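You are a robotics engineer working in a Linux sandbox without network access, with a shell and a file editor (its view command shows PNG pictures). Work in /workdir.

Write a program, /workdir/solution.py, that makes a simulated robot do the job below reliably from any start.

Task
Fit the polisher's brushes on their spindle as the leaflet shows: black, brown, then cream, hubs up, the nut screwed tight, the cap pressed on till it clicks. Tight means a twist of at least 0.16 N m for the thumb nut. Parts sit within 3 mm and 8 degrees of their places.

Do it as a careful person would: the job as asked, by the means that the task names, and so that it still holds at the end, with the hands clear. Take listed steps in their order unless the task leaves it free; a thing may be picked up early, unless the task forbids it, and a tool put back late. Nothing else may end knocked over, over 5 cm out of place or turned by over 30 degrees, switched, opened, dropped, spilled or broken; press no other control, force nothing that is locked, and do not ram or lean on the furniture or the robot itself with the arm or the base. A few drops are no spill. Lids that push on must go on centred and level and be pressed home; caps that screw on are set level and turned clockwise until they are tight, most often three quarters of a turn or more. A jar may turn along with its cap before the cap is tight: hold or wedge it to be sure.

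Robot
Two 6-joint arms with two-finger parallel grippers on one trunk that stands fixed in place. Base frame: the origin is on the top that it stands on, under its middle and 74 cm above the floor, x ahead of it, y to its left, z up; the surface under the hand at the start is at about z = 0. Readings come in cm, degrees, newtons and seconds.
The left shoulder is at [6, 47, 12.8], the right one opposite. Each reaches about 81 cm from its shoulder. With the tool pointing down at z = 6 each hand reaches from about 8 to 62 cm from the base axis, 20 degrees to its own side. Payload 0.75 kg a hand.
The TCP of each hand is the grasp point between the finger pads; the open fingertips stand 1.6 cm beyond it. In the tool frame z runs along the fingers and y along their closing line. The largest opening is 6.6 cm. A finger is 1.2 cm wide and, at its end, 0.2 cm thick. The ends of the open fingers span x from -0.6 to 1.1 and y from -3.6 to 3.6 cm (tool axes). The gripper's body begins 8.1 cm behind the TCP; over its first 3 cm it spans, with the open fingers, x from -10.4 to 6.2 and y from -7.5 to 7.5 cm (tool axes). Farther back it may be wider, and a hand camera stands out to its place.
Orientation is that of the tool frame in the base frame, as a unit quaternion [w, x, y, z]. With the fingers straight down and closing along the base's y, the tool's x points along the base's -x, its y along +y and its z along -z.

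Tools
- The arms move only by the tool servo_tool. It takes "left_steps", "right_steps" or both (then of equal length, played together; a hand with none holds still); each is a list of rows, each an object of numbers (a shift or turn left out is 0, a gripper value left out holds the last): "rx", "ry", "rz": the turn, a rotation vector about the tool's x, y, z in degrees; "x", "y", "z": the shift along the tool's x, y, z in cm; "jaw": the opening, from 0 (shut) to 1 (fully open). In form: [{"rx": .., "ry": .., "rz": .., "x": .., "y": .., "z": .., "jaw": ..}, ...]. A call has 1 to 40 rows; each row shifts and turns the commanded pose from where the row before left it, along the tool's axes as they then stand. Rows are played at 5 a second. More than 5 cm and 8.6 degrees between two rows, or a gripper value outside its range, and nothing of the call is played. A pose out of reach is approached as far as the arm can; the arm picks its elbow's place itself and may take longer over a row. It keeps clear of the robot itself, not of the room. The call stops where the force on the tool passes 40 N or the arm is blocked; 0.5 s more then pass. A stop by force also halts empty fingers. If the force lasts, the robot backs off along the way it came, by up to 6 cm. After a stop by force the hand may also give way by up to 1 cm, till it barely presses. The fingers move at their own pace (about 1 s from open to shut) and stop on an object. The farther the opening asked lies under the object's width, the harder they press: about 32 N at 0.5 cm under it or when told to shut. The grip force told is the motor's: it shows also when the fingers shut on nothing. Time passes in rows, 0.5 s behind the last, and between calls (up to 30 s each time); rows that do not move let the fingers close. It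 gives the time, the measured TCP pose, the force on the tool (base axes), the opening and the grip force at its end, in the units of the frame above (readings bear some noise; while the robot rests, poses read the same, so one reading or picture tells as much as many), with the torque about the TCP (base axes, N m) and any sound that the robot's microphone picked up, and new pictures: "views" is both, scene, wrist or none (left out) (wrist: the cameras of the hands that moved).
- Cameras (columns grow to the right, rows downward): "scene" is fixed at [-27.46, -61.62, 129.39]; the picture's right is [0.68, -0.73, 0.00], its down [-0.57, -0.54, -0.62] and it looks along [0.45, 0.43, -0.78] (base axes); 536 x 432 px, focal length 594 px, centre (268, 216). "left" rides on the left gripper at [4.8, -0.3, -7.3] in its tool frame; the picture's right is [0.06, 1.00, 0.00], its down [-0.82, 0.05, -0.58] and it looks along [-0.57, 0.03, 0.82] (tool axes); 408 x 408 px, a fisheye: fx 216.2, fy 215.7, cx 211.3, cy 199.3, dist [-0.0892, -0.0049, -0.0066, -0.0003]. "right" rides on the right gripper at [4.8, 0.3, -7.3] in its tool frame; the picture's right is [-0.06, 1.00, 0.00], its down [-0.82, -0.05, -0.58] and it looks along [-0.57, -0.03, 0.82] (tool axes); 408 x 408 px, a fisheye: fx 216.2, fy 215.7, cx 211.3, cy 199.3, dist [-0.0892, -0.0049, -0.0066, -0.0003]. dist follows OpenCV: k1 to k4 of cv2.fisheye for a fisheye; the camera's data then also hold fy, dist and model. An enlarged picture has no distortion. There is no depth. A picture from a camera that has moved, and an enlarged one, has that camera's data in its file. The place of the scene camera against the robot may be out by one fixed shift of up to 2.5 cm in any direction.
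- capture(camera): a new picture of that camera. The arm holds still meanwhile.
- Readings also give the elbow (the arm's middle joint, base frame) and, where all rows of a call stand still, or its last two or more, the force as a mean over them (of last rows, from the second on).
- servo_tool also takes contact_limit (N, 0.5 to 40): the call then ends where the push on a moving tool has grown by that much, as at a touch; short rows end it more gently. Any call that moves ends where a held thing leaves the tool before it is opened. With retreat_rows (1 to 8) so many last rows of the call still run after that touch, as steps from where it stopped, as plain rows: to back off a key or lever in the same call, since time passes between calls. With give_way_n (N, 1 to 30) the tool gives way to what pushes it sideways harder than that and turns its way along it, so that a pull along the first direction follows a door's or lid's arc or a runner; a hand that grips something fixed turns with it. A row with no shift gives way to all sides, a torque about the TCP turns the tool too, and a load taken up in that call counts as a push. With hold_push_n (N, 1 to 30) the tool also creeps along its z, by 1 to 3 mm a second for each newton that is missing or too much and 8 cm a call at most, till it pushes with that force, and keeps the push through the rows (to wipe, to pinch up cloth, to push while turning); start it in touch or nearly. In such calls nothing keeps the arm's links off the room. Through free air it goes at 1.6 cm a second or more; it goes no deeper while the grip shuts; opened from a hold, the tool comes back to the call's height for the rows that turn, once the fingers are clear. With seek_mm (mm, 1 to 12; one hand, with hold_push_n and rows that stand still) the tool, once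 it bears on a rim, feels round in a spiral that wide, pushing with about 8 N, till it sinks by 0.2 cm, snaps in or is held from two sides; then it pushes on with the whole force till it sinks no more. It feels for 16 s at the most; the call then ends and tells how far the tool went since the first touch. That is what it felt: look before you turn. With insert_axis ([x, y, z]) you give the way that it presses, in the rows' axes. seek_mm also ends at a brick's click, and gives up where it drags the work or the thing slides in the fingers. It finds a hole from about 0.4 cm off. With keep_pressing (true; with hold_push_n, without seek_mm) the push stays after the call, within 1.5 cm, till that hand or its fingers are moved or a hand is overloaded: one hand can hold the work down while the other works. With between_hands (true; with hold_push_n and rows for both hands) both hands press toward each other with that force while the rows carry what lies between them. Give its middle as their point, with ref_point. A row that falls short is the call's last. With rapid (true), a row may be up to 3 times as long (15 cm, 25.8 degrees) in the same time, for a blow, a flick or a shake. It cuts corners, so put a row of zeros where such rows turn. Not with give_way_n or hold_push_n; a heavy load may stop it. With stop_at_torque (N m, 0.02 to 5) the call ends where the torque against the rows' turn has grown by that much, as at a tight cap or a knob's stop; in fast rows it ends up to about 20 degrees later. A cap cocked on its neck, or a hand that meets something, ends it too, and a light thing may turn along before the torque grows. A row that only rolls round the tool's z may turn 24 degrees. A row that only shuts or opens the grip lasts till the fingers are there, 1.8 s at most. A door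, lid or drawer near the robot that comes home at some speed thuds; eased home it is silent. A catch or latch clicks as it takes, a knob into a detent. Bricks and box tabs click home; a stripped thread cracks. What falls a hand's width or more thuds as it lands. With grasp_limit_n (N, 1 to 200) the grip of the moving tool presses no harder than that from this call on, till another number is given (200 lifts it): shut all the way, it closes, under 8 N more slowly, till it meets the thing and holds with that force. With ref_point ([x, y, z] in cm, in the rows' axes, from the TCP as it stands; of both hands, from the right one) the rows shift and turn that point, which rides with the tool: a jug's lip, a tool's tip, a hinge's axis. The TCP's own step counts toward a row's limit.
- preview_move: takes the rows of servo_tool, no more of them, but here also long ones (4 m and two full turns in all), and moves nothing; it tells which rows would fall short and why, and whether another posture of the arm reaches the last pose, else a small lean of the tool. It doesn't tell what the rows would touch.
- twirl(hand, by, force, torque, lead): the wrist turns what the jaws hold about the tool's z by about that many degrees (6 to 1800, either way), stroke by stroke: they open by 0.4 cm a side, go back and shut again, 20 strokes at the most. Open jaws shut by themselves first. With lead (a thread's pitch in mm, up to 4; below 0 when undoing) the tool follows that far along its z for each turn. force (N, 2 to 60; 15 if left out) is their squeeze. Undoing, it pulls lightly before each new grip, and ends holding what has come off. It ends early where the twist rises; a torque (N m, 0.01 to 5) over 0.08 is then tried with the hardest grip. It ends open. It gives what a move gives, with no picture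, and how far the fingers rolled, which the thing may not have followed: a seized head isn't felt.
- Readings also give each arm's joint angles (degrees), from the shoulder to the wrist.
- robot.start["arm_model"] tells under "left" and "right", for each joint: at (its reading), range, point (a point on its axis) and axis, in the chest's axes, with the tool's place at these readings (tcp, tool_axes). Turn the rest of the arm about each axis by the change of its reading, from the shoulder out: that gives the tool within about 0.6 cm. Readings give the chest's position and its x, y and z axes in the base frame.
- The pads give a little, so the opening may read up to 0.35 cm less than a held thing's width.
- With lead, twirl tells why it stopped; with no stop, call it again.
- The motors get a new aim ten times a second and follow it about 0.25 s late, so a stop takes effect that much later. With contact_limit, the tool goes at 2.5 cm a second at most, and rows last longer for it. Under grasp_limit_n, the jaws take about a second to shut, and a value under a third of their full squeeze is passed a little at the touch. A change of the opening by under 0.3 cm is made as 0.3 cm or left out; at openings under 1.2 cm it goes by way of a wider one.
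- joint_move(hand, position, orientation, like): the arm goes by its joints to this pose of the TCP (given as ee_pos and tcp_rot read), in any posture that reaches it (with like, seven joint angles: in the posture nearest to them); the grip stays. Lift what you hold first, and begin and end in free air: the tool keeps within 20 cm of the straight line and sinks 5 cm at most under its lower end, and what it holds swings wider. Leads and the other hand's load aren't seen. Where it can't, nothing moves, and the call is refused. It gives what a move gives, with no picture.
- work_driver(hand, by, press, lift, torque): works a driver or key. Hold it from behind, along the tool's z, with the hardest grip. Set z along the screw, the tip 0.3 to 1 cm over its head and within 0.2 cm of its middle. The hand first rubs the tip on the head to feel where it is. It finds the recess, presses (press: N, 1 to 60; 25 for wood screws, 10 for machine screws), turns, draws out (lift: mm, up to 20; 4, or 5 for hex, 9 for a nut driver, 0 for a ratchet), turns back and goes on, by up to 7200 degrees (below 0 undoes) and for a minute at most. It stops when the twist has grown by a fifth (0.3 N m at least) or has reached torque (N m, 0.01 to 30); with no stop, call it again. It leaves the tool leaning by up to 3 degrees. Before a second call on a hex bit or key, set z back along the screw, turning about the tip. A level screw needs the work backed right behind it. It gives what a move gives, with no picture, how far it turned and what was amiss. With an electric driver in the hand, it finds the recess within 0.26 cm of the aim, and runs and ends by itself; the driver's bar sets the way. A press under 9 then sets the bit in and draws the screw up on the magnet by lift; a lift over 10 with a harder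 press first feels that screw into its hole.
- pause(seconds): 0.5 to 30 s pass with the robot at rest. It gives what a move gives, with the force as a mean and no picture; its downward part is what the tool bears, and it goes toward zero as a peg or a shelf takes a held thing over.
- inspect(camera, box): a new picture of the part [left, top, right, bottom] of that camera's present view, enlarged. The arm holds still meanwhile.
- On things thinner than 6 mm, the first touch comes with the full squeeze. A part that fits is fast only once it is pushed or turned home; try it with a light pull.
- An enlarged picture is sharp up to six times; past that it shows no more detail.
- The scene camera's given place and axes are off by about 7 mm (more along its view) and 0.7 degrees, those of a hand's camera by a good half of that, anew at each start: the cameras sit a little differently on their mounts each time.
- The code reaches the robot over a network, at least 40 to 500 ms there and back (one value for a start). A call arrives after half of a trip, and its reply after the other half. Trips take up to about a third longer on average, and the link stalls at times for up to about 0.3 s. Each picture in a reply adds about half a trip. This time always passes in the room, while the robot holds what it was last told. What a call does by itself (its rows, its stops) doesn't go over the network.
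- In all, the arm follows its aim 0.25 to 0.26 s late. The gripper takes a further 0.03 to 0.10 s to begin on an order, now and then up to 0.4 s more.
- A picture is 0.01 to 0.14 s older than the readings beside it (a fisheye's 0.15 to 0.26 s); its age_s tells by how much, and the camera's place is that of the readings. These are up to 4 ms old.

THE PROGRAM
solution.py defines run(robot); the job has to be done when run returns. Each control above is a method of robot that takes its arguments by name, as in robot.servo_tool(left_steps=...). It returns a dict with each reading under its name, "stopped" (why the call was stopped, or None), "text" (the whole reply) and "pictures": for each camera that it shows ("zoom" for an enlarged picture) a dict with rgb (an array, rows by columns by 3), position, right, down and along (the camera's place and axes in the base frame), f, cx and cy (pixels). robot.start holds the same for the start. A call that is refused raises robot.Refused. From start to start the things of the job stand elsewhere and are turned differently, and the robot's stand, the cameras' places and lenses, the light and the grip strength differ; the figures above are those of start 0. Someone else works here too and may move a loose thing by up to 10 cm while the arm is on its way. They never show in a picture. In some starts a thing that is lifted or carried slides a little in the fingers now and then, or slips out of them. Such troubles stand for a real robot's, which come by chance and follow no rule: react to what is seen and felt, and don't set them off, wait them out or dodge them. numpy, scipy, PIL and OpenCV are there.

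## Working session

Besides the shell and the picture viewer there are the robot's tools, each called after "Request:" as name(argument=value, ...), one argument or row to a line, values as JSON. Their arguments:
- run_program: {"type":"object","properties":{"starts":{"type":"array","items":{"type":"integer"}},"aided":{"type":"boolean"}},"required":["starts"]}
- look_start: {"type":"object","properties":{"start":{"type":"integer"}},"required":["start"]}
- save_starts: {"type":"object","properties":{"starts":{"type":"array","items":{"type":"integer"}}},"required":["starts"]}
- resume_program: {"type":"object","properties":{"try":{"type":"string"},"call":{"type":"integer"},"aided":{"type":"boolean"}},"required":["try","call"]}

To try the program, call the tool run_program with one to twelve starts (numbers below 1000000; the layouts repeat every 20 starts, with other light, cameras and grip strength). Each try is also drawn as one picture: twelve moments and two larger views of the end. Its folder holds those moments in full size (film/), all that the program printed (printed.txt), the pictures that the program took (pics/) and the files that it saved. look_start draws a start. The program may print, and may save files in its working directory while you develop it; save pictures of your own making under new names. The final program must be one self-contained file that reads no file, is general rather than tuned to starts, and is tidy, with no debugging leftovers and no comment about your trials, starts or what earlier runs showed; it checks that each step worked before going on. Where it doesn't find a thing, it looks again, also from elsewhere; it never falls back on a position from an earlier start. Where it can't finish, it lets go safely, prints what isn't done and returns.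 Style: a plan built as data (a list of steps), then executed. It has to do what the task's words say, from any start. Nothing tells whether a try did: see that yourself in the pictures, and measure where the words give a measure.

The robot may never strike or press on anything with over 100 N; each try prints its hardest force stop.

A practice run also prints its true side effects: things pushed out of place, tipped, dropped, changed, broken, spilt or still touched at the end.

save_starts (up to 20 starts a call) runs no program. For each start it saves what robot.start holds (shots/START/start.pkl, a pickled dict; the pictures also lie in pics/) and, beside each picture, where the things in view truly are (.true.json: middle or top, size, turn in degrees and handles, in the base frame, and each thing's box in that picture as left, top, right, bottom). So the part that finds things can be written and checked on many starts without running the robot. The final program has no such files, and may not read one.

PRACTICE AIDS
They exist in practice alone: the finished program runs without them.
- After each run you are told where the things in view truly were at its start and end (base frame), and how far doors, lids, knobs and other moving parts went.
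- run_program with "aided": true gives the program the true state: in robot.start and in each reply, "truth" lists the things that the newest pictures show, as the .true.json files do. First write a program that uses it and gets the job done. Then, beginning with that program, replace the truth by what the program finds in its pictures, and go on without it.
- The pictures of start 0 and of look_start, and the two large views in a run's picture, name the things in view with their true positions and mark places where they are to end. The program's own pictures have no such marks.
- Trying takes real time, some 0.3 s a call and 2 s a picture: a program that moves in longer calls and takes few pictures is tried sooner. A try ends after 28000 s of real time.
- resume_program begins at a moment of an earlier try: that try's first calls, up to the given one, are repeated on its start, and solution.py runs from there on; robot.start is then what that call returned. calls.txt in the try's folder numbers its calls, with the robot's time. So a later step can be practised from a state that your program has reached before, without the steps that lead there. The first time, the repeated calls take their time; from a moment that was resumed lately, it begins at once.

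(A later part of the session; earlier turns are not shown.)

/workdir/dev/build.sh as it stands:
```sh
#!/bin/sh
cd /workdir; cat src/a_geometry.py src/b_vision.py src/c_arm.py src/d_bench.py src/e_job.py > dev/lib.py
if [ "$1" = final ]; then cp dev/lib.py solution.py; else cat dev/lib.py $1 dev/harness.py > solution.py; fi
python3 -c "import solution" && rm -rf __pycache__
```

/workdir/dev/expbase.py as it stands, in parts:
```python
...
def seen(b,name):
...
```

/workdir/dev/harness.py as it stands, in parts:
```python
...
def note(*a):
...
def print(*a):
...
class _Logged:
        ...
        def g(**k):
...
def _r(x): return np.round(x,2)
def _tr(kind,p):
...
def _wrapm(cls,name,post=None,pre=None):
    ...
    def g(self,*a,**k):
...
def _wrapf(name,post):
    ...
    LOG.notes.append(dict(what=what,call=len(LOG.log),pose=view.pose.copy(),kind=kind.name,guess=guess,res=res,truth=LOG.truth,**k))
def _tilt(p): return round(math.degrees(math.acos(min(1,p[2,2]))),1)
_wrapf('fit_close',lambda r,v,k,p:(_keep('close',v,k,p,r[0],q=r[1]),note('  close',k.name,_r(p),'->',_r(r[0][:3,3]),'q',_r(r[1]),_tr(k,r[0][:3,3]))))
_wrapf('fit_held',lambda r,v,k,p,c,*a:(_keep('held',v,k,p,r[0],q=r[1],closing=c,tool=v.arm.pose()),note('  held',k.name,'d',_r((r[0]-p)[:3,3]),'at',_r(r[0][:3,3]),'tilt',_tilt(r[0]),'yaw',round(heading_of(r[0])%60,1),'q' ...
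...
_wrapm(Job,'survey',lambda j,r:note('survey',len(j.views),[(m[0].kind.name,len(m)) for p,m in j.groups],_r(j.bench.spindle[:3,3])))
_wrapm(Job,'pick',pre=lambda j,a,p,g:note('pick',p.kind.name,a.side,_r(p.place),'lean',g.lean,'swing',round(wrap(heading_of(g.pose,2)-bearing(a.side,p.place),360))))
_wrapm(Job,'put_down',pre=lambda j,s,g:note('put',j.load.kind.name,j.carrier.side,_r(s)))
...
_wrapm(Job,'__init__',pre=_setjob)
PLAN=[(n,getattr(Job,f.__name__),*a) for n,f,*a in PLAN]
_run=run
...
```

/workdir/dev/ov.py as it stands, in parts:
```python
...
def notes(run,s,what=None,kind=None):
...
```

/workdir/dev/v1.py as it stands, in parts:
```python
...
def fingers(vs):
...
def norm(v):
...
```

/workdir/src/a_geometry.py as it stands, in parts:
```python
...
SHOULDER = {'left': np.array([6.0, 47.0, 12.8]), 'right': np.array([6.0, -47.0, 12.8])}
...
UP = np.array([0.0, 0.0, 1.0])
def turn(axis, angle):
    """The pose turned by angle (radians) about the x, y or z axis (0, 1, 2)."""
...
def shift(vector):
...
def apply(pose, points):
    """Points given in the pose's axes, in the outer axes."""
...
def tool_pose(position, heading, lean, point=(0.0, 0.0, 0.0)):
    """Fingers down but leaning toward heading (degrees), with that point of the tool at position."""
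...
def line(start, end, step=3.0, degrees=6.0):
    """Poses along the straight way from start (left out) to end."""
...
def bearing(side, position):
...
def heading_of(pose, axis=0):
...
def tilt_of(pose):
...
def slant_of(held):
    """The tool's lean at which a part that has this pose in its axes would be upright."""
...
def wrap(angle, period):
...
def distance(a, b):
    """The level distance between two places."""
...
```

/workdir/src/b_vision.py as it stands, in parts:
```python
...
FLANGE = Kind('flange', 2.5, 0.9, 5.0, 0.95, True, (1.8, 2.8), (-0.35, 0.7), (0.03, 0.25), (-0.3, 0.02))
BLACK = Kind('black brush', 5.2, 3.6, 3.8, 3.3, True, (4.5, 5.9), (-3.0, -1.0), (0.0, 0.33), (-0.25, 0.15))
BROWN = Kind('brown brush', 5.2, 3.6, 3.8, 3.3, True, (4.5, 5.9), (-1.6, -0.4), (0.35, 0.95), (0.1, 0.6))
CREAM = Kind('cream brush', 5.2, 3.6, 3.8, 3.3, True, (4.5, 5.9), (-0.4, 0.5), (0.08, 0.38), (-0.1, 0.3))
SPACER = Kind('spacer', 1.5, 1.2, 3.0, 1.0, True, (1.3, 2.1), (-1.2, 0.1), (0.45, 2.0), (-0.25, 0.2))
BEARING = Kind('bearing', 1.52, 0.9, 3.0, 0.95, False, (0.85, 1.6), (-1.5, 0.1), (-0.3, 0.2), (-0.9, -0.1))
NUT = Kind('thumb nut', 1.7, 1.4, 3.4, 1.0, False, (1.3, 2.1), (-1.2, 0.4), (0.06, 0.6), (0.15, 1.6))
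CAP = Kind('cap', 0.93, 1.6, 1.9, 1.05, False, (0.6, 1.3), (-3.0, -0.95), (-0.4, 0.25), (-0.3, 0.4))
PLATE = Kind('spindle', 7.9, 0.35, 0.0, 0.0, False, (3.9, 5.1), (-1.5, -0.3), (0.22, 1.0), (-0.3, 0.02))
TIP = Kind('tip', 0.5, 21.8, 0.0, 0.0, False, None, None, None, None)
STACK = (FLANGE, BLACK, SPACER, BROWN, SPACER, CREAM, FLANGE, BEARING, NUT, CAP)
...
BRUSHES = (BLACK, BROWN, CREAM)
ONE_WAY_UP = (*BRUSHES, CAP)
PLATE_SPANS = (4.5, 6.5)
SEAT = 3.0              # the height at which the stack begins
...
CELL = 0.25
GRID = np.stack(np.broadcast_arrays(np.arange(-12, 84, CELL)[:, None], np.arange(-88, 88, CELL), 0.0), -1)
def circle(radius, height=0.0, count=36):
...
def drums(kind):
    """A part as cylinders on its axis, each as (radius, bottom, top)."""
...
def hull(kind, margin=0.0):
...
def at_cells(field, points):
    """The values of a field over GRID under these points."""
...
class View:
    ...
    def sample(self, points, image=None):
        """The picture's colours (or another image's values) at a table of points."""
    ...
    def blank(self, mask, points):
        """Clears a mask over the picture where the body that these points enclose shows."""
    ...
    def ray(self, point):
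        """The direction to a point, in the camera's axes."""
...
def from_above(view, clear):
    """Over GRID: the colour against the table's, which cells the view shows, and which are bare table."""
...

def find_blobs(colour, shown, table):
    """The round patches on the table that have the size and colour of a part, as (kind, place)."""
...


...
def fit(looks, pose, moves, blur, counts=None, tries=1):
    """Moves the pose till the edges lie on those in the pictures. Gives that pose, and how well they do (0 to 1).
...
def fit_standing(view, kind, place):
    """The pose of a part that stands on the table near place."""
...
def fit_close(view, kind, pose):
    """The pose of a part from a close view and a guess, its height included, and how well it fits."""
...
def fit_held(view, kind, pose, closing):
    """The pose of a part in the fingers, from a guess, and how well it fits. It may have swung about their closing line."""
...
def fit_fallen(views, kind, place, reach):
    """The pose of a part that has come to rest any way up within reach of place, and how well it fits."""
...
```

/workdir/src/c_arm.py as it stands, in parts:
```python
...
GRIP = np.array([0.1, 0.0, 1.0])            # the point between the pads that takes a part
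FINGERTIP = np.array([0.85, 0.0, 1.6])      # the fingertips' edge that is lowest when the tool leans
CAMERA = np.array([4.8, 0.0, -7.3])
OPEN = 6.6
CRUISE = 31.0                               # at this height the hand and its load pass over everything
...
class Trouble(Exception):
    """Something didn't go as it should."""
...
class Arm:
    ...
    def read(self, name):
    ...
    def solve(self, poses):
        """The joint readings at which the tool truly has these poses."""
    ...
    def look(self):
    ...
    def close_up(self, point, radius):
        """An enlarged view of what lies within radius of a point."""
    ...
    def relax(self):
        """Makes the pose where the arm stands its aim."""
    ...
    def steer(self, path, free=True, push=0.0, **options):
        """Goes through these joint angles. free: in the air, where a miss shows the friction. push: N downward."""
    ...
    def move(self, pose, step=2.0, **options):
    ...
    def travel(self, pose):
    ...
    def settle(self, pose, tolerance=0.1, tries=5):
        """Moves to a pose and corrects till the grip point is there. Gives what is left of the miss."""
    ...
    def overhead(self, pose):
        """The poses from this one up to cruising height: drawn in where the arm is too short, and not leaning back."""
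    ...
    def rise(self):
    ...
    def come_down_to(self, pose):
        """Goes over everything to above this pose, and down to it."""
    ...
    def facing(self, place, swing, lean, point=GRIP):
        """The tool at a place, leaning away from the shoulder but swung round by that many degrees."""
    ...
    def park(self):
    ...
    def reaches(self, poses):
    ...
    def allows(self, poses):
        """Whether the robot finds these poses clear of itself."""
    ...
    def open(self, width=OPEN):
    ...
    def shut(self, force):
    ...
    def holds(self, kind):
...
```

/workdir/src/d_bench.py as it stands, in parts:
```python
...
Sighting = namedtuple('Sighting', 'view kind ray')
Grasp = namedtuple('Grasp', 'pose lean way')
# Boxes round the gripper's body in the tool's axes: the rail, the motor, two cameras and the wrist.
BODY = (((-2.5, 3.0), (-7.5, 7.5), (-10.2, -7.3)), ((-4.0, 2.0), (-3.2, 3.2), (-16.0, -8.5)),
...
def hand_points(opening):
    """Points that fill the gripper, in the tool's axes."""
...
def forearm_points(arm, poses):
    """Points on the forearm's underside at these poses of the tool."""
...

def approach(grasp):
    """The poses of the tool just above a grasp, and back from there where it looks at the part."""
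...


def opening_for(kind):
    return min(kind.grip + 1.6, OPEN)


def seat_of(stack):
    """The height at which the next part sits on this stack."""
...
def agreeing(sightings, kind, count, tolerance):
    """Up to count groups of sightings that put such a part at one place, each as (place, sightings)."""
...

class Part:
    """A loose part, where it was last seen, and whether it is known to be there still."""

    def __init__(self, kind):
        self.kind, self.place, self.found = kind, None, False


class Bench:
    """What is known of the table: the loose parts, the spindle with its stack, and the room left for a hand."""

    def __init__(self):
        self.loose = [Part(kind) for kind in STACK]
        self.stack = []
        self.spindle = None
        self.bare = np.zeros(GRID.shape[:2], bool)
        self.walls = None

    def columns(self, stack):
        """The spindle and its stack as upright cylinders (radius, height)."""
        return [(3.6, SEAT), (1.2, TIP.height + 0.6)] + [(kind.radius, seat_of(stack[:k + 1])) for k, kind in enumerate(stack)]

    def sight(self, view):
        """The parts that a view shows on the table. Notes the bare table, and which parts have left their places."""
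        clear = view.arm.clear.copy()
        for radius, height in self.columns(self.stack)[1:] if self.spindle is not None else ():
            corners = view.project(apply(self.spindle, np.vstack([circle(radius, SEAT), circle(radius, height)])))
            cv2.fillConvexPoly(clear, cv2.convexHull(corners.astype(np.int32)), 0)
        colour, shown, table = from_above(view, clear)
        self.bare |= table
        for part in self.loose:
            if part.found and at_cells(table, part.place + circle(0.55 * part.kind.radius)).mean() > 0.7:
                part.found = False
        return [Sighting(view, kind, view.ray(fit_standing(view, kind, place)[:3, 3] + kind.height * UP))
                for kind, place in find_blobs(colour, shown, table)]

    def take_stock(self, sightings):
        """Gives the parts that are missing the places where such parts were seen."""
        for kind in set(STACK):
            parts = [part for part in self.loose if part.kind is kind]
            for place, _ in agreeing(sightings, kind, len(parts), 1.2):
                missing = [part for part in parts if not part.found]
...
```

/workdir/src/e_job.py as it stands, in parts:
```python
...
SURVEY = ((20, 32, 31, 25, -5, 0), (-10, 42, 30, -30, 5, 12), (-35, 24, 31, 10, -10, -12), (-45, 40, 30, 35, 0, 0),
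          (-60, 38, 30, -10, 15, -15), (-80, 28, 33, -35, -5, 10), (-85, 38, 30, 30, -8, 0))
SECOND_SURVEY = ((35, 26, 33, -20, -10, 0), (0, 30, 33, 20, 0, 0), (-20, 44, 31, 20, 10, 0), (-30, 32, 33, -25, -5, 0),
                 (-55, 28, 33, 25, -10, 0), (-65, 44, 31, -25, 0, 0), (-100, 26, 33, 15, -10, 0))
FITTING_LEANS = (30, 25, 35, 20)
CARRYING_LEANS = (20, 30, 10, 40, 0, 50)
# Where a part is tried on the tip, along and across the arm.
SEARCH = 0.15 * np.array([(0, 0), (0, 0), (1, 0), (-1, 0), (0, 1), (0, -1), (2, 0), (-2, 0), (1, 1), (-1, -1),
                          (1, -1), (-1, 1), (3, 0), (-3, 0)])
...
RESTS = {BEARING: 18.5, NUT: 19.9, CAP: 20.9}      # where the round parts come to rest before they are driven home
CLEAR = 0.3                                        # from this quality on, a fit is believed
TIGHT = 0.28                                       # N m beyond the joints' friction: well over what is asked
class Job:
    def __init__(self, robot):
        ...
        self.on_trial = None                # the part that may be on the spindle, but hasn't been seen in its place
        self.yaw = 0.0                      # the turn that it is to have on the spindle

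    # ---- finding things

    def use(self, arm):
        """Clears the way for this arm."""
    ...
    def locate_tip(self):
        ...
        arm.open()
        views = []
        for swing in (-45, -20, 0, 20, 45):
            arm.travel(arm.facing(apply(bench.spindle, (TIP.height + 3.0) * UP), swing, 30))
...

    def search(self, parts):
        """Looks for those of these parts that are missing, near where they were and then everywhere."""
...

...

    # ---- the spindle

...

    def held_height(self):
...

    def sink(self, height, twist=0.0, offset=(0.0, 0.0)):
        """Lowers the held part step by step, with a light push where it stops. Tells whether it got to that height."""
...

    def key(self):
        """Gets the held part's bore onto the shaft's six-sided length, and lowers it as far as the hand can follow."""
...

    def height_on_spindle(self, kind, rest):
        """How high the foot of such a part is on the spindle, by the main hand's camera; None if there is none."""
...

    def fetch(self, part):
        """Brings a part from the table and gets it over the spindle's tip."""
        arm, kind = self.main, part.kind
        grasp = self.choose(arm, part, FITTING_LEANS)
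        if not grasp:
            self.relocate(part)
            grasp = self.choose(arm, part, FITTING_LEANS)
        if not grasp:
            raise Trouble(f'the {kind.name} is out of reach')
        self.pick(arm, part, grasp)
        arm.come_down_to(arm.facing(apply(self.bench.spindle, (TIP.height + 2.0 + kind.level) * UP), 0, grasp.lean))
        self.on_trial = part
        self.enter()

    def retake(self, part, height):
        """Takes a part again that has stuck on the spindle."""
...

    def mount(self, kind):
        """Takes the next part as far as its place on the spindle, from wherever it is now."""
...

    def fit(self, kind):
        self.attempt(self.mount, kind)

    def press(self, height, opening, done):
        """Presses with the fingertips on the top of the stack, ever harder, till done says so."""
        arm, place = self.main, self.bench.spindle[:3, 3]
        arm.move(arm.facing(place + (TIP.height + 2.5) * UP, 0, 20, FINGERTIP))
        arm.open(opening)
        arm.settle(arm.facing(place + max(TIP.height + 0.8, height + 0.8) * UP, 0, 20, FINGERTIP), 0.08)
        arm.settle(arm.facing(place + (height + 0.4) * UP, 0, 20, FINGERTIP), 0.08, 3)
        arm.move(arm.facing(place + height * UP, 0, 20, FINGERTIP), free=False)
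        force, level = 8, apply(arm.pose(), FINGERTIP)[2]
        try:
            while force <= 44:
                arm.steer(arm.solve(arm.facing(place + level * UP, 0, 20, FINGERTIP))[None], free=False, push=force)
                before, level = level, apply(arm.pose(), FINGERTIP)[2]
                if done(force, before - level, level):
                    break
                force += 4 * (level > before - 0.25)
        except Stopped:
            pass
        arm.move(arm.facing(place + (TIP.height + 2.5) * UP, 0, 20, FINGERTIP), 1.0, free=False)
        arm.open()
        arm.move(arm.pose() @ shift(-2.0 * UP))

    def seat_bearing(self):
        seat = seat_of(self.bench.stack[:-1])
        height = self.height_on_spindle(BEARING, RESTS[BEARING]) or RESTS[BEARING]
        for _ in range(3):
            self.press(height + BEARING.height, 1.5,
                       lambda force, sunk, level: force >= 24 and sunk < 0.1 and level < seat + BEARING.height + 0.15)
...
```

```bash
cd /workdir && python3 - <<'E'
def sub(f,a,b):
    s=open(f).read(); assert s.count(a)==1,(f,a,s.count(a)); open(f,'w').write(s.replace(a,b))
def between(f,a,b,new):
    s=open(f).read(); i=s.index(a); j=s.index(b,i) if b else len(s); open(f,'w').write(s[:i]+new+s[j:])
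B='src/d_bench.py'; J='src/e_job.py'
sub(B,"Grasp = namedtuple('Grasp', 'pose lean way')\n","""# The poses of the tool and of the part, the direction in which the tool leaves, and all its poses on the way there.
Grasp = namedtuple('Grasp', 'pose part away way')
LEANS = (-40, 50)       # the gripper keeps off the table between these leans
LEVEL = 10              # up to this tilt a part counts as upright
""")
between(B,"def approach(","def opening_for(",'''def approach(pose, away):
    """The poses of the tool just short of a grasp, and back from there where it looks at the part."""
    near = shift(3.0 * away) @ pose
    return near, near @ shift(-5.0 * UP)


def flipped(kind, pose):
    return pose @ shift(kind.height * UP) @ turn(1, math.pi)


def grips_on(arm, kind, pose, leans):
    """The ways to take a part in this pose, as poses of the tool and the part, the best first."""
    swings = sorted(range(-152, 153, 8), key=abs)
    if tilt_of(pose) < LEVEL:
        choices = sorted(itertools.product(swings, leans), key=lambda choice: abs(choice[0]) + 4 * abs(choice[1] - leans[0]))
        return [(arm.facing(apply(pose, kind.level * UP), swing, lean), pose) for swing, lean in choices]
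    headings = heading_of(pose, 2) + np.array([0, 180]) if tilt_of(pose) < 180 - LEVEL else bearing(arm.side, pose[:3, 3]) + np.array(swings)
    lowest, grips = apply(pose, hull(kind))[:, 2].min() + 1.05, []
    for pose in [pose] + [flipped(kind, pose)] * (kind not in ONE_WAY_UP):
        point = np.maximum(apply(pose, kind.level * UP), (-np.inf, -np.inf, lowest))
        for lean, heading in itertools.product(range(LEANS[0], LEANS[1] + 1, 5), headings):
            tool = tool_pose(point, heading, lean, GRIP)
            slant = slant_of(inv(tool) @ pose)
            if abs(slant) < 62 or kind not in BRUSHES:
                grips.append((round(abs(slant - 5) / 4), tool, pose))
    return [grip[1:] for grip in sorted(grips, key=lambda grip: grip[0])]


''')
between(B,"class Part:",None,'''class Part:
    """A loose part, its pose when it was last seen, and whether it is known to be there still."""

    def __init__(self, kind):
        self.kind, self.pose, self.found = kind, None, False

    @property
    def place(self):
        return apply(self.pose, self.kind.height / 2 * UP) * (1, 1, 0)


class Bench:
    """What is known of the table: the loose parts, the spindle with its stack, and the room left for a hand."""

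    def __init__(self):
        self.loose = [Part(kind) for kind in STACK]
        self.stack = []
        self.spindle = None
        self.bare = np.zeros(GRID.shape[:2], bool)
        self.walls = None

    def missing(self):
        return [part for part in self.loose if not part.found]

    def others(self, part=None):
        return [other for other in self.loose if other.found and other is not part]

    def columns(self, stack):
        """The spindle and its stack as cylinders, each as (radius, bottom, top)."""
        return [(3.6, 0.0, SEAT), (1.2, SEAT, TIP.height + 0.6)] + [
            (radius, seat_of(stack[:k]) + bottom, seat_of(stack[:k]) + top) for k, kind in enumerate(stack) for radius, bottom, top in drums(kind)]

    def scan(self, view):
        """Maps a view onto the table. Notes the bare table, and which parts have left their places."""
        clear, eye = view.arm.clear.copy(), view.pose[:3, 3]
        for radius, *ends in self.columns(self.stack)[1:] if self.spindle is not None else ():
            view.blank(clear, apply(self.spindle, np.vstack([circle(radius, end) for end in ends])))
        view.colour, view.shown, view.table = from_above(view, clear)
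        self.bare |= view.table
        for part in self.others():
            ways = apply(part.pose, circle(0.55 * part.kind.radius, part.kind.height / 2)) - eye
            if at_cells(view.table, eye + ways * (1 - eye[2]) / np.minimum(ways[:, 2:], -1)).mean() > 0.7:
                part.found = False
        return view

    def sight(self, view):
        """The upright parts that a view shows on the table."""
        self.scan(view)
        return [Sighting(view, kind, view.ray(fit_standing(view, kind, place)[:3, 3] + kind.height * UP))
                for kind, place in find_blobs(view.colour, view.shown, view.table)]

    def take_stock(self, sightings):
        """Gives the parts the places where such parts were seen."""
        for kind in set(STACK):
            parts = [part for part in self.loose if part.kind is kind]
            for part, (place, _) in zip(parts, agreeing(sightings, kind, len(parts), 1.2)):
                if all(distance(other.place, place) > kind.radius for other in self.others(part)):
                    part.pose, part.found = shift(place), True

    def strangers(self, views):
        """What these views show on the table that nothing known explains, as (place, reach, the parts that it may be)."""
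        covered = []
        for view in views:
            clear = view.arm.clear.copy()
            for part in self.others():
                view.blank(clear, apply(part.pose, hull(part.kind, 0.3)))
            covered.append(view.shown & (view.sample(GRID + UP, clear) > 0.99))
        strange = (np.sum(covered, 0) > 1) & ~np.any([view.table for view in views], 0) & ndimage.binary_fill_holes(self.bare)
        labels, count = ndimage.label(ndimage.binary_opening(strange & (self.heights(0.3, [], []) < 0), np.ones((3, 3))))
        results = []
        for cells in (labels == label for label in range(1, count + 1)):
            place, area = GRID[cells].mean(0), cells.sum() * CELL ** 2
            shade = np.median(np.vstack([view.colour[cells & seen] for view, seen in zip(views, covered)]), 0)
            misfits = {part: misfit(part.kind, shade) for part in self.missing() if 0.1 < area / (math.pi * part.kind.radius ** 2) < 4}
            parts = [part for part in misfits if misfits[part] < 1]
            if parts:
                reach = 0.8 + 0.6 * np.linalg.norm(GRID[cells] - place, axis=1).max()
                results.append((min(misfits.values()) - 0.001 * area, place, min(reach, 6.0), parts))
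        return [result[1:] for result in sorted(results, key=lambda result: result[0])]

    def perches(self):
        """The level tops that a falling part may have landed on, as (place, reach, the parts that may be there)."""
        tops = [(apply(self.spindle, PLATE.height * UP), PLATE_SPANS[1])]
        columns = self.columns(self.stack)[2:]
        for k, (radius, _, top) in enumerate(columns):
            if all(radius > above + 0.9 for above, _, _ in columns[k + 1:]) and radius > 2:
                tops.insert(0, (apply(self.spindle, top * UP), radius))
        tops += [(apply(part.pose, drums(part.kind)[0][2] * UP), part.kind.radius) for part in self.others() if part.kind in BRUSHES]
        return [(place, reach, self.missing()) for place, reach in tops]

    def map_walls(self):
        """Takes what is neither bare table nor a part for the leaflet or a wall, which lean away from the robot."""
        blocked = ~self.bare & (GRID[..., 0] > 20)
        for place, radius in [(part.place, part.kind.radius) for part in self.others()] + [(self.spindle[:3, 3], PLATE.radius)]:
            blocked &= np.linalg.norm(GRID - place, axis=-1) > radius + 0.5
        blocked = ndimage.binary_opening(blocked, np.ones((13, 13)))
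        labels, _ = ndimage.label(blocked)
        blocked &= (np.bincount(labels.ravel()) > 150 / CELL ** 2)[labels]
        depth = np.cumsum(np.maximum.accumulate(blocked, 0), 0) * CELL
        self.walls = np.minimum(3.0 * depth, 27.0).astype(np.float32)

    def heights(self, margin, parts, stack):
        """Over GRID, how high a hand has to keep to stay margin clear of these parts and of all that is fixed."""
        width = 2 * round((margin + 0.5) / CELL) + 1
        field = cv2.dilate(self.walls, cv2.getStructuringElement(cv2.MORPH_ELLIPSE, (width, width)))
        field[field == 0] = -1.0
        inside = (abs((GRID - self.spindle[:3, 3]) @ self.spindle[:3, :2]) < np.array(PLATE_SPANS) + margin).all(-1)
        field[inside] = np.maximum(field[inside], PLATE.height - 0.1)
        columns = [(np.zeros(3), 5.5, 60.0)] + [(shoulder, 10.0, 3.0) for shoulder in SHOULDER.values()]
        columns += [(self.spindle[:3, 3], radius, top) for radius, _, top in self.columns(stack)]
        columns += [(apply(self.spindle, (3.3 * i, 5.3 * j, 0)), 0.9, 1.0) for i in (1, -1) for j in (1, -1)]
        for part in parts:
            for radius, *ends in drums(part.kind):
                points = apply(part.pose, np.vstack([circle(radius, end) for end in ends]))
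                columns.append((points.mean(0), radius, points[:, 2].max()))
        for place, radius, height in columns:
            inside = np.hypot(GRID[:, :1, 0] - place[0], GRID[:1, :, 1] - place[1]) < radius + margin
            field[inside] = np.maximum(field[inside], height + 0.6 * margin - 0.1)
        return field

    def grasps(self, arm, kind, pose, leans, others, stack, margins=(1.5, 0.9, 0.4, 0.0)):
        """The grasps of a part in this pose that the arm can come to and leave, the best first."""
        hand, grips = hand_points(opening_for(kind)), grips_on(arm, kind, pose, leans)
        for margin in margins:
            field = self.heights(margin, others, stack)
            for tool, pose in grips:
                away = UP if tilt_of(pose) < LEVEL else -tool[:3, 2]
                near, back = approach(tool, away)
                if not arm.reaches(np.array([back, tool])):
                    continue
                way = np.array([*arm.overhead(back)[::-1], back, *line(back, near), *line(near, tool, 1.5)])
                if not arm.reaches(way):
                    continue
                load = apply(inv(tool) @ pose, hull(kind))
                points = [apply(step, hand) for step in way] + [apply(step, load) for step in way[:9]]
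                points = np.vstack(points + [forearm_points(arm, way).reshape(-1, 3)])
                if np.all(points[:, 2] > at_cells(field, points)):
                    yield Grasp(tool, pose, away, way)

    def viewpoints(self, arm, place, offset):
        """Up to three poses at cruising height from which the hand's camera has a free view of a place, from different sides."""
        field, hand, swings = self.heights(0.0, [], self.stack), hand_points(OPEN), []
        height = CRUISE + 8.0 - place[2]
        for swing, slope, lean in itertools.product(offset + np.array([0, 60, -60, 30, -30, 90, -90, 120, -120]), (25, 40, 10), (0, 15, 30)):
            heading = bearing(arm.side, place) + swing
            eye = place + apply(turn(2, math.radians(heading)), (-height * math.tan(math.radians(slope)), 0, height))
            pose = tool_pose(eye, heading, lean, CAMERA)
            points = np.vstack([np.linspace(place + 3 * UP, eye, 40), apply(pose, hand)])
            if (len(swings) < 3 and all(abs(swing - other) > 25 for other in swings) and -10 < slope - lean < 30
                    and arm.reaches(np.array([pose, pose])) and np.all((points[:, 2] > at_cells(field, points))[12:])
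                    and arm.allows(pose[None])):
                swings.append(swing)
                yield pose

    def free_spots(self, kind, others, arms):
        """Bare places with room round them for this part that these arms reach with ease, the best first."""
        def room_in(cells):
            return ndimage.distance_transform_edt(np.pad(cells, 1))[1:-1:8, 1:-1:8].ravel() * CELL - kind.radius

        places, room = GRID[::8, ::8].reshape(-1, 3), room_in(self.bare & (self.heights(0.0, others, STACK) < 0))
        reach = np.array([np.linalg.norm(places[:, :2] - SHOULDER[arm.side][:2], axis=1) for arm in arms])
        apart = np.linalg.norm(places - self.spindle[:3, 3], axis=1) - kind.radius
        score = (np.minimum(room, 5) + 0.2 * np.minimum(room_in(ndimage.binary_fill_holes(self.bare)), 16)
                 - 0.2 * abs(reach - 40).max(0) - 0.3 * np.maximum(14 - apart, 0) - 0.02 * apart)
        order = np.argsort(-score)
        return places[order[(room[order] > 1.2) & (reach[:, order].max(0) < 66)]]
''')
sub('src/b_vision.py','def find_blobs(','''def misfit(kind, shade):
    """How far a colour lies outside a part's range, in units of what shading may do to it."""
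    low, high = np.transpose([kind.light, kind.red, kind.yellow])
    return np.linalg.norm((shade - np.clip(shade, low, high)) / (0.6, 0.15, 0.2))


def find_blobs(''')
between(J,"    def search(","    # ---- the spindle",'''    def circle_round(self, place):
        """Takes a hand's camera round a place, and yields its arm at each stop."""
        offset = next(self.offsets)
        for arm in sorted(self.arms, key=lambda arm: distance(SHOULDER[arm.side], place) - 12 * (arm is self.main)):
            self.use(arm)
            arm.open()
            poses = list(self.bench.viewpoints(arm, place, offset))
            for pose in poses:
                arm.travel(pose)
                yield arm
            if len(poses) > 1:
                return

    def examine(self, place, reach, parts):
        """Looks closely whether one of these parts lies within reach of a place, and how."""
        views = [arm.close_up(place + UP, 8.0) for arm in self.circle_round(place)]
        if len(views) < 2:
            return
        pose, quality, part = max(((*fit_fallen(views, part.kind, place, reach), part) for part in parts), key=lambda result: result[1])
        if pose[2, 2] < 0 and part.kind not in ONE_WAY_UP:
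            pose = flipped(part.kind, pose)
        if quality > CLEAR and distance(pose[:3, 3], self.bench.spindle[:3, 3]) > 1.0:
            part.pose, part.found = shift(pose[:3, 3]) if tilt_of(pose) < LEVEL / 2 else pose, True

    def hiding_places(self):
        """Where missing parts may be: round where they were, elsewhere on the table, or on top of something."""
        bench, views = self.bench, []
        for part in bench.missing():
            if part.pose is not None and not part.found:
                views += [bench.scan(arm.look()) for arm in self.circle_round(part.place)]
                yield from bench.strangers(views)
        for stations in (SURVEY, SECOND_SURVEY):
            for arm in sorted(self.arms, key=lambda arm: arm is not self.main):
                views += [bench.scan(view) for view in self.tour(arm, stations)]
                yield from bench.strangers(views)
            yield from bench.perches()

    def search(self):
        tried = []
        for place, reach, parts in self.hiding_places() if self.bench.missing() else ():
            parts = [part for part in parts if not part.found]
            if parts and all(np.linalg.norm(place - other) > 1.5 for other in tried):
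                tried.append(place)
                self.examine(place, reach, parts)
            if not self.bench.missing():
                return

    def find(self, kind):
        """The loose parts of this kind, first the one that lies nearest to the spindle."""
        self.search()
        parts = [part for part in self.bench.others() if part.kind is kind]
        if not parts:
            raise Trouble(f'the {kind.name} was not found')
        return sorted(parts, key=lambda part: distance(part.place, self.bench.spindle[:3, 3]))

    # ---- taking parts up and putting them down

    def choose(self, arm, part, pose, leans):
        grasps = self.bench.grasps(arm, part.kind, pose, leans, self.bench.others(part), self.bench.stack)
        return next((grasp for grasp in itertools.islice(grasps, 12) if arm.allows(grasp.way)), None)

    def pick(self, arm, part, grasp):
        kind, (near, back) = part.kind, approach(grasp.pose, grasp.away)
        self.use(arm)
        arm.open(opening_for(kind))
        arm.come_down_to(back)
        self.bench.scan(arm.look())
        view = arm.close_up(apply(grasp.part, (kind.height - 0.5) * UP), kind.grip / 2 + 1.6)
        pose, quality = fit_close(view, kind, grasp.part)
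        if not part.found or quality < 1.3 * CLEAR:
            part.found = False
            raise Trouble(f'the {kind.name} is not where it was')
        goal = shift(pose[:3, 3] - grasp.part[:3, 3]) @ grasp.pose
        part.pose, part.found = pose, False
        try:
            arm.move(approach(goal, grasp.away)[0])
            arm.settle(shift(grasp.away) @ goal, 0.15, 3)
            if arm.settle(goal, 0.2, 2) > 0.45:
                raise Trouble(f'the fingers did not get down round the {kind.name}')
            self.take(arm, part, pose)
        except Trouble:
            arm.open(opening_for(kind))
            raise
        finally:
            arm.move(near, 1.0)
            arm.move(back)
        self.check_hold()

    def take(self, arm, part, pose):
        arm.shut(15 if part.kind is CAP else 30)
        self.carrier, self.load, self.held = arm, part, inv(arm.pose()) @ pose
        self.held[1, 3] -= apply(self.held, part.kind.level * UP)[1]
        self.check_hold()

    def check_hold(self):
        if not self.carrier.holds(self.load.kind):
            raise Trouble(f'the {self.load.kind.name} is not in the fingers')

    def held_pose(self):
        return self.carrier.pose() @ self.held

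    def measure_held(self):
        """Looks how the part lies in the fingers. Tells whether it was seen clearly."""
        arm, kind = self.carrier, self.load.kind
        self.check_hold()
        view = arm.close_up(apply(self.held_pose(), (kind.height - 0.4) * UP), kind.grip / 2 + 1.0)
        pose, quality = fit_held(view, kind, self.held_pose(), arm.pose()[:3, 1])
        if quality > 1.3 * CLEAR:
            self.held = inv(arm.pose()) @ pose
        return quality > 1.3 * CLEAR

    def release(self):
        self.carrier.open(opening_for(self.load.kind))
        self.carrier = self.load = None

    def put_down(self, spot, grasp):
        """Sets the held part on the table, as nearly upright as the gripper can lean."""
        arm, part, (near, back) = self.carrier, self.load, approach(grasp.pose, UP)
        arm.come_down_to(back)
        clearance = 0.0 if self.measure_held() else 0.4
        goal = tool_pose(spot, heading_of(grasp.pose, 1) - 90, np.clip(slant_of(self.held), *LEANS))
        points = apply(goal @ self.held, hull(part.kind))
        lowest = min(points[:, 2].min(), apply(goal, hand_points(part.kind.grip))[:, 2].min())
        goal = shift((spot - points.mean(0)) * (1, 1, 0) + (clearance - lowest) * UP) @ goal
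        arm.move(shift(2.5 * UP) @ goal)
        arm.settle(shift(0.8 * UP) @ goal, 0.2, 2)
        arm.move(goal, 0.5, free=False)
        self.check_hold()
        part.pose, part.found = shift(spot), tilt_of(self.held_pose()) < LEVEL
        self.release()
        arm.move(shift(3.0 * UP) @ goal)
        arm.move(back)

    def spots_for(self, arm, part, slant):
        """Where this arm can put a part down, and how: within the main hand's reach if that can be done."""
        bench, others = self.bench, self.bench.others(part)
        for taker in (self.main, arm):
            for spot in bench.free_spots(part.kind, others, (arm, taker))[:40]:
                if any(bench.grasps(taker, part.kind, shift(spot), FITTING_LEANS[:1], others, STACK, (1.2,))):
                    release = self.choose(arm, part, shift(spot), (np.clip(slant, *LEANS),))
                    if release:
                        yield spot, release

    def free_hand(self):
        """After a mishap, lets go of what a hand still holds: on the spindle if it is there, else on the table."""
        arm, part = self.carrier, self.load
        if arm is None:
            return
        if self.threaded():
            return self.let_go()
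        if arm.holds(part.kind):
            for spot, release in self.spots_for(arm, part, slant_of(self.held)):
                return self.put_down(spot, release)
            raise Trouble(f'there is no room to put the {part.kind.name} down')
        part.pose = self.held_pose()
        self.release()

    def relocate(self, part):
        """Moves a part to where the main hand can take it, or at least out of the stack's way, and rights it if need be."""
        grasps = [(arm, self.choose(arm, part, part.pose, CARRYING_LEANS)) for arm in self.arms]
        grasps = [(arm, grasp, slant_of(inv(grasp.pose) @ grasp.part)) for arm, grasp in grasps if grasp]
        for arm, grasp, slant in sorted(grasps, key=lambda g: abs(g[2] - np.clip(g[2], *LEANS)) - 10 * (g[0] is self.main)):
            for spot, release in self.spots_for(arm, part, slant):
                self.pick(arm, part, grasp)
                return self.put_down(spot, release)
        raise Trouble(f'no hand can get at the {part.kind.name}')

    def arrange(self):
        """Moves aside the parts that the growing stack would hem in."""
        bench = self.bench
        for index, kind in list(enumerate(STACK))[2:]:
            parts = self.find(kind)
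            part = parts[min(STACK[:index].count(kind), len(parts) - 1)]
            others = [other for other in bench.others(part) if other.kind in STACK[index:]]
            if distance(part.place, bench.spindle[:3, 3]) < 25 and not any(
                    any(bench.grasps(arm, kind, part.pose, CARRYING_LEANS, others, STACK[:index], (0.9,))) for arm in self.arms):
                self.relocate(part)

''')
sub(J,"CARRYING_LEANS = (20, 30, 10, 40, 0, 50)","CARRYING_LEANS = (20, 30, 10, 40, 0, 50, -10, -20, -30)")
sub(J,"""        self.yaw = 0.0                      # the turn that it is to have on the spindle
""","""        self.yaw = 0.0                      # the turn that it is to have on the spindle
        self.offsets = itertools.cycle((0, 14, -14, 7, -7))     # so that a second look is from elsewhere
""")
sub(J,"""        views = []
        for swing in (-45, -20, 0, 20, 45):""","""        views = []
        for swing in next(self.offsets) + np.array([-45, -20, 0, 20, 45]):""")
between(J,"    def sink(","    def key(",'''    def sink(self, height, twist=0.0, offset=(0.0, 0.0), force=6.0, wiggle=0.0):
        """Lowers the held part step by step, pushing up to force where it stops. Tells whether it got to that height."""
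        push = 0.0
        while push <= force:
            before, wiggle = self.held_height(), -wiggle
            if before < height:
                return True
            self.main.move(self.on_spindle(before - 0.35, twist + wiggle * (push > 0), offset), 0.5, free=False, push=push)
            push = push + 3.0 if self.held_height() > before - 0.12 else max(push - 3.0, 0.0)
        return False

    def aim(self):
        """Measures the held part and chooses its turn on the spindle, with the hand leaning away from its shoulder."""
        if not self.measure_held() or not -5 < slant_of(self.held) < 54:
            raise Trouble(f'the {self.load.kind.name} lies askew in the fingers')
        self.yaw = bearing(self.main.side, self.bench.spindle[:3, 3]) - heading_of(inv(self.held), 2)
        if self.load.kind.hexagon:
            self.yaw += wrap(heading_of(self.bench.spindle) - self.yaw, 60)

    def enter(self):
        """Gets the held part over the spindle's tip."""
        arm = self.main
        for offset in SEARCH:
            self.aim()
            arm.settle(self.on_spindle(TIP.height + 0.35, 0.0, offset), 0.07, 6)
            if self.sink(TIP.height - 0.3, 0.0, offset) and self.sink(TIP.height - 0.7, force=15.0, wiggle=4.0):
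                if self.measure_held() and self.threaded():
                    return
            arm.move(self.on_spindle(TIP.height + 0.8, 0.0, offset), 0.5, free=False)
        raise Trouble(f'the {self.load.kind.name} does not go over the tip')

''')
between(J,"    def fetch(","    def retake(",'''    def fetch(self, part):
        """Brings a part from the table to above the spindle's tip."""
        arm, kind = self.main, part.kind
        for _ in range(6):
            grasp = part.found and tilt_of(part.pose) < LEVEL and self.choose(arm, part, part.pose, FITTING_LEANS)
            if grasp:
                self.pick(arm, part, grasp)
                above = apply(self.bench.spindle, (TIP.height + 2.0 + kind.level) * UP)
                return arm.come_down_to(arm.facing(above, 0, slant_of(self.held)))
            if part.found:
                self.relocate(part)
            self.search()
        raise Trouble(f'the {kind.name} cannot be brought within reach')

''')
between(J,"    def mount(","    def press(",'''    def fit(self, kind):
        """Takes the next part as far as its place on the spindle, from wherever it is now."""
        arm, bench = self.main, self.bench
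        rest, height = RESTS.get(kind, seat_of(bench.stack)), None
        highest = TIP.height - 0.6 if kind is BEARING else rest + 0.45
        if self.on_trial:
            self.hover()
            height = self.height_on_spindle(kind, rest)
        if height is None or height > highest:
            if height is None:
                self.on_trial = None
                self.fetch(self.find(kind)[0])
                self.on_trial = self.load
            else:
                self.retake(self.on_trial, height)
            if not self.threaded():
                self.enter()
            if kind.hexagon:
                self.key()
            else:
                self.sink(rest + 0.05, force=12.0 if kind is BEARING else 6.0, wiggle=4.0)
            self.let_go()
            height = self.height_on_spindle(kind, rest)
        if height is None or height > highest:
            raise Trouble(f'the {kind.name} is not in its place')
        bench.loose.remove(self.on_trial)
        bench.stack.append(kind)
        self.on_trial = None

''')
sub(J,"    def height_on_spindle(",'''    def hover(self, swing=0.0):
        """Brings the main hand, open, to just above the spindle."""
        arm = self.main
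        self.use(arm)
        arm.open()
        arm.come_down_to(arm.facing(apply(self.bench.spindle, (TIP.height + 3.0) * UP), swing + next(self.offsets), 25))

    def height_on_spindle(''')
between(J,"    def press(",None,'''    def press(self, height, opening, swing, most, done=lambda: False):
        """Presses with the fingertips on the top of the stack, ever harder, till done says so or with the most force."""
        def fingertips(level):
            return arm.facing(apply(self.bench.spindle, level * UP), swing, 20, FINGERTIP)

        arm = self.main
        arm.move(fingertips(TIP.height + 2.5))
        arm.open(opening)
        arm.settle(fingertips(max(TIP.height, height) + 0.8), 0.08)
        arm.settle(fingertips(height + 0.4), 0.08, 3)
        arm.move(fingertips(height), free=False)
        force, level = 8, apply(arm.pose(), FINGERTIP)[2]
        try:
            while force <= most and not done():
                arm.steer(arm.solve(fingertips(level))[None], free=False, push=force)
                before, level = level, apply(arm.pose(), FINGERTIP)[2]
                force += 4 * (level > before - 0.25)
        except Stopped:
            pass
        arm.move(fingertips(TIP.height + 2.5), 1.0, free=False)
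        arm.open()
        arm.move(arm.pose() @ shift(-2.0 * UP))

    def seat_bearing(self):
        seat, height = seat_of(self.bench.stack[:-1]), TIP.height
        self.hover()
        for swing, most, tolerance in ((0, 32, 0.05), (45, 36, 0.1), (-45, 40, 0.2), (0, 44, 0.25)):
            height = self.height_on_spindle(BEARING, min(height, RESTS[BEARING]))
            if height is None:
                raise Trouble('the bearing was not seen on the spindle')
            self.press(height + BEARING.height, 1.5, swing, most)
            if (self.height_on_spindle(BEARING, seat) or TIP.height) < seat + tolerance:
                return
        raise Trouble('the bearing does not go home')

    def turn_nut(self, frictions):
        """Turns the nut one stroke on, the hand swinging round the spindle. Tells whether it has got tight."""
        arm, place, swings = self.main, apply(self.bench.spindle, 20.05 * UP), np.linspace(56, -56, 15)
        arm.settle(arm.facing(place, swings[0], 20), 0.1, 3)
        arm.shut(40)
        if not arm.holds(NUT):
            raise Trouble('the nut is not in the fingers')
        try:
            arm.steer(arm.solve(arm.facing(place, swings[1:], 20)), free=False, stop_at_torque=0.2)
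        except Stopped:
            pass
        swing, tight = wrap(heading_of(arm.pose(), 2) - bearing(arm.side, place), 360), False
        if swing < -45:
            frictions.append(arm.read('torque')[2])
        for step in range(1, 8) if swing >= -45 else ():
            arm.move(arm.facing(place, swing - 3 * step, 20), free=False)
            tight = arm.read('torque')[2] > np.median(frictions) + TIGHT
            if tight:
                break
        arm.relax()
        arm.open(opening_for(NUT))
        arm.steer(arm.solve(arm.facing(place, np.r_[swing, swings[swings > swing][::-1]], 20)))
        return tight

    def tighten(self):
        arm, frictions = self.main, [0.15]
        self.hover(40)
        arm.open(opening_for(NUT))
        arm.move(arm.facing(apply(self.bench.spindle, (TIP.height + 1.2) * UP), 56, 20))
        if not any(self.turn_nut(frictions) for _ in range(32)):
            raise Trouble('the nut does not get tight')
        arm.move(arm.pose() @ shift(-5.0 * UP))
        if (self.height_on_spindle(NUT, NUT_SEAT) or TIP.height) > NUT_SEAT + 0.25:
            raise Trouble('the nut is not down on the bearing')

    def click_cap(self):
        def clicked():
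            return any('snap' in sound for sound in self.main.sounds[heard:])

        self.hover()
        height, heard = self.height_on_spindle(CAP, RESTS[CAP]), len(self.main.sounds)
        if height is None:
            raise Trouble('the cap was not seen on the spindle')
        self.press(height + CAP.height, 0.0, 0, 44, clicked)
        if not clicked():
            raise Trouble('the cap did not click')

    def withdraw(self):
        for arm in self.arms:
            arm.open()
            arm.park()

    def attempt(self, step, *arguments, tries=8):
        """Does a step, after a mishap anew. Tells whether it got done."""
        for _ in range(tries):
            try:
                self.free_hand()
                step(self, *arguments)
                return True
            except (Trouble, self.robot.Refused) as trouble:
                print(f'Mishap: {trouble}.')
        return False


PLAN = [
    ('survey the table', Job.survey),
    ("locate the spindle's tip", Job.locate_tip),
    ('move aside what lies too near the spindle', Job.arrange),
    ('fit the lower flange', Job.fit, FLANGE),
    ('fit the black brush', Job.fit, BLACK),
    ('fit the lower spacer', Job.fit, SPACER),
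    ('fit the brown brush', Job.fit, BROWN),
    ('fit the upper spacer', Job.fit, SPACER),
    ('fit the cream brush', Job.fit, CREAM),
    ('fit the upper flange', Job.fit, FLANGE),
    ('fit the bearing', Job.fit, BEARING),
    ('press the bearing home', Job.seat_bearing),
    ('set the thumb nut on', Job.fit, NUT),
    ('screw the thumb nut tight', Job.tighten),
    ('set the cap on', Job.fit, CAP),
    ('press the cap till it clicks', Job.click_cap),
]


def run(robot):
    job = Job(robot)
    for index, (_, *step) in enumerate(PLAN):
        if not job.attempt(*step):
            print('Not done: ' + '; '.join(name for name, *_ in PLAN[index:]) + '.')
            break
    else:
        print('All steps are done.')
    job.attempt(Job.withdraw)
''')
sub(J,"CLEAR = 0.3 ","NUT_SEAT = 19.0\nCLEAR = 0.3 ")
H='dev/harness.py'
sub(H,"note('  close',k.name,_r(p),'->',_r(r[0][:3,3]),'q'","note('  close',k.name,_r(p[:3,3]),'->',_r(r[0][:3,3]),'tilt',_tilt(p),'q'")
sub(H,"'lean',g.lean,","'lean',round(slant_of(inv(g.pose))),'slant',round(slant_of(inv(g.pose)@g.part)),")
sub(H,"round(wrap(heading_of(g.pose,2)-bearing(a.side,p.place),360))","round(wrap(heading_of(g.pose,1)-90-bearing(a.side,p.place),360))")
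sub(H,"def _tilt(p): return round(math.degrees(math.acos(min(1,p[2,2]))),1)","def _tilt(p): return round(tilt_of(p),1)")
sub(H,"PLAN=[(n,","""def _fallen(r,views,k,p,reach):
    c=apply(r[0],k.height/2*UP); LOG.notes.append(dict(what='fallen',call=len(LOG.log),poses=[v.pose.copy() for v in views],kind=k.name,guess=p,reach=reach,res=r[0],q=r[1],truth=LOG.truth))
    note('  fallen',k.name,_r(p),_r(reach),len(views),'->',_r(c),'tilt',_tilt(r[0]),'head',round(heading_of(r[0],2)),'q',_r(r[1]),_tr(k,c-k.height/2*UP))
_wrapf('fit_fallen',_fallen)
_wrapm(Bench,'strangers',lambda b,r,v:note('  strangers',len(v),[(_r(p[:2]),round(x,1),[q.kind.name for q in ps]) for p,x,ps in r]))
PLAN=[(n,""")
E
cat > dev/x_drop.py <<'E'

# ---- dev experiment: drop parts at random tilts, then get them upright again
def x_drop(job, kind, rng, height=None):
    part = job.find(kind)[0]
    for _ in range(4):
        arm = min(job.arms, key=lambda a: distance(SHOULDER[a.side], part.place))
        grasp = job.choose(arm, part, part.pose, (30, 20, 40, 10))
        if grasp: break
        job.relocate(part); job.search()
    job.pick(arm, part, grasp)
    spot = job.bench.free_spots(BLACK, job.bench.others(part), (arm,))[rng.integers(25)]
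    for _ in range(200):
        lean = rng.uniform(-55, -5); roll = rng.uniform(-30, 30)
        pose = arm.facing(spot + (height or rng.uniform(13, 22)) * UP, rng.uniform(-100, 100), lean) @ turn(0, math.radians(roll))
        if arm.reaches(np.array([*arm.overhead(pose)[::-1], pose])) and arm.allows(np.array([*arm.overhead(pose)[::-1], pose])): break
    arm.come_down_to(pose)
    part.pose = job.held_pose(); job.release()
    LOG.pause(seconds=2.0); arm.rise(); LOG.capture(camera=arm.side)
    note('DROPPED', kind.name, _r(part.place), _tr(kind, part.place))
    XP.append(part)
def x_right(job):
    part = XP[-1]
    for _ in range(6):
        job.search()
        if not part.found: raise Trouble('not found')
        if tilt_of(part.pose) < LEVEL:
            note('RIGHT', part.kind.name, _r(part.place), _tr(part.kind, part.place)); return
        job.relocate(part)
    raise Trouble('not righted')
XP = []
def run(robot):
    job = Job(robot)
    rng = np.random.default_rng(int(abs(robot.start['left_wrist_force'][0] * 1000 + robot.start['right_ee_pos'][0] * 100)))
    job.attempt(Job.survey); job.attempt(Job.locate_tip)
    for kind in [(CAP, SPACER, BEARING, NUT, FLANGE, BLACK, BROWN, CREAM, CAP)[k] for k in rng.permutation(9)[:6]]:
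        if job.attempt(x_drop, kind, rng, tries=2) and not job.attempt(x_right, tries=2):
            note('GAVEUP', kind.name)
            if not XP[-1].found: job.bench.loose.remove(XP[-1])
    job.attempt(Job.withdraw)
E
sh dev/build.sh dev/x_drop.py
```

```text
(no output)
```

Request:
run_program(
  starts=[1,2,4],
  aided=true,
)

```text
start 1: the program ran to its end; ended at 857 s after 406 calls; force stops 0; side effects: none; picture: runs/025_start1/film.png
truly, at the start (base frame, cm): brush flange middle [35.0, 24.8, 0.5], turned -35.0 degrees; wheel brush middle [20.7, 1.1, 1.8], turned -9.0 degrees; spacer ring middle [46.5, 4.0, 0.6], turned 164.0 degrees; wheel brush middle [26.1, -20.8, 1.8], turned 38.0 degrees; spacer ring middle [13.3, -14.2, 0.6], turned -119.0 degrees; wheel brush middle [15.2, 24.1, 1.8], turned 117.0 degrees; brush flange middle [38.4, -1.8, 0.5], turned -52.0 degrees; ball bearing middle [48.9, -1.7, 0.5], turned -22.0 degrees; thumb nut middle [43.3, -13.6, 0.7], turned -146.0 degrees; end cap middle [36.7, 5.7, 0.8], turned -14.0 degrees
truly, at the end (base frame, cm): brush flange middle [35.0, 24.8, 0.5], turned -35.0 degrees; wheel brush middle [26.8, 32.0, 1.8], turned 148.0 degrees; spacer ring middle [46.5, 4.0, 0.6], turned 164.0 degrees; wheel brush middle [45.4, -19.7, 1.8], turned 75.0 degrees; spacer ring middle [13.3, -14.2, 0.6], turned -119.0 degrees; wheel brush middle [24.9, 18.2, 1.8], turned 66.0 degrees; brush flange middle [41.9, -45.8, 0.5], turned 124.0 degrees; ball bearing middle [48.9, -1.7, 0.5], turned -22.0 degrees; thumb nut middle [33.3, -24.2, 0.7], turned 39.0 degrees; end cap middle [32.1, 16.2, 0.8], turned -93.0 degrees
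107 Mishap: the fingers did not get down round the cap.
276 Mishap: no hand can get at the black brush.
276 Mishap: no hand can get at the black brush.
cpu 44 calls 406

start 2: the program ran to its end; ended at 642 s after 337 calls; force stops 0; side effects: bs brown was dropped, not set down; bs cream was dropped, not set down; bs nut was dropped, not set down; picture: runs/025_start2/film.png
truly, at the start (base frame, cm): brush flange middle [26.3, 30.9, 0.5], turned -127.0 degrees; wheel brush middle [44.8, 30.7, 1.8], turned -104.0 degrees; spacer ring middle [23.8, 6.4, 0.6], turned 144.0 degrees; wheel brush middle [28.9, -18.0, 1.8], turned 11.0 degrees; spacer ring middle [47.1, 8.4, 0.6], turned -34.0 degrees; wheel brush middle [14.2, 20.8, 1.8], turned 88.0 degrees; brush flange middle [46.9, -35.7, 0.5], turned -14.0 degrees; ball bearing middle [25.9, -8.1, 0.5], turned 90.0 degrees; thumb nut middle [39.8, -9.0, 0.7], turned 102.0 degrees; end cap middle [46.2, -2.4, 0.8], turned 42.0 degrees
truly, at the end (base frame, cm): brush flange middle [26.3, 30.9, 0.5], turned -127.0 degrees; wheel brush middle [43.6, 53.1, 1.8], turned -109.0 degrees; spacer ring middle [35.1, 56.6, 0.6], turned -48.0 degrees; wheel brush middle [16.2, -9.6, 1.8], turned 78.0 degrees; spacer ring middle [47.1, 8.4, 0.6], turned -34.0 degrees; wheel brush middle [24.4, 14.2, 1.8], turned 172.0 degrees; brush flange middle [46.9, -35.7, 0.5], turned -14.0 degrees; ball bearing middle [45.1, -52.2, 0.5], turned 15.0 degrees; thumb nut middle [38.2, -34.1, 0.7], turned -111.0 degrees; end cap middle [46.2, -2.4, 0.8], turned 42.0 degrees
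63 Mishap: stopped in row 5 (right hand): the held thing left the tool; the commanded pose is now the measured one.
cpu 40 calls 337

start 4: the program ran to its end; ended at 762 s after 373 calls; force stops 0; side effects: none; picture: runs/025_start4/film.png
truly, at the start (base frame, cm): brush flange middle [20.3, 7.3, 0.5], turned -36.0 degrees; wheel brush middle [50.8, 25.4, 1.8], turned 107.0 degrees; spacer ring middle [39.0, 28.6, 0.6], turned 103.0 degrees; wheel brush middle [41.4, -7.3, 1.8], turned 119.0 degrees; spacer ring middle [29.7, 3.0, 0.6], turned 134.0 degrees; wheel brush middle [49.2, 47.5, 1.8], turned 73.0 degrees; brush flange middle [38.8, -20.5, 0.5], turned 117.0 degrees; ball bearing middle [12.6, 24.4, 0.5], turned -163.0 degrees; thumb nut middle [47.7, 9.2, 0.7], turned 49.0 degrees; end cap middle [33.8, 26.2, 0.8], turned 35.0 degrees
truly, at the end (base frame, cm): brush flange middle [-0.2, 26.0, 0.5], turned -58.0 degrees; wheel brush middle [31.8, 63.6, 1.8], turned 84.0 degrees; spacer ring middle [39.0, 28.6, 0.6], turned 103.0 degrees; wheel brush middle [24.1, -10.4, 1.8], turned 128.0 degrees; spacer ring middle [21.4, -8.0, 3.0], turned -101.0 degrees; wheel brush middle [49.2, 47.5, 1.8], turned 73.0 degrees; brush flange middle [38.8, -20.5, 0.5], turned 117.0 degrees; thumb nut middle [47.7, 9.2, 0.7], turned 49.0 degrees; end cap middle [37.0, -12.1, 0.9], turned -19.0 degrees
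212 Mishap: no hand can get at the cap.
212 Mishap: no hand can get at the cap.
370 Mishap: no hand can get at the spacer.
370 Mishap: no hand can get at the spacer.
cpu 50 calls 373
```

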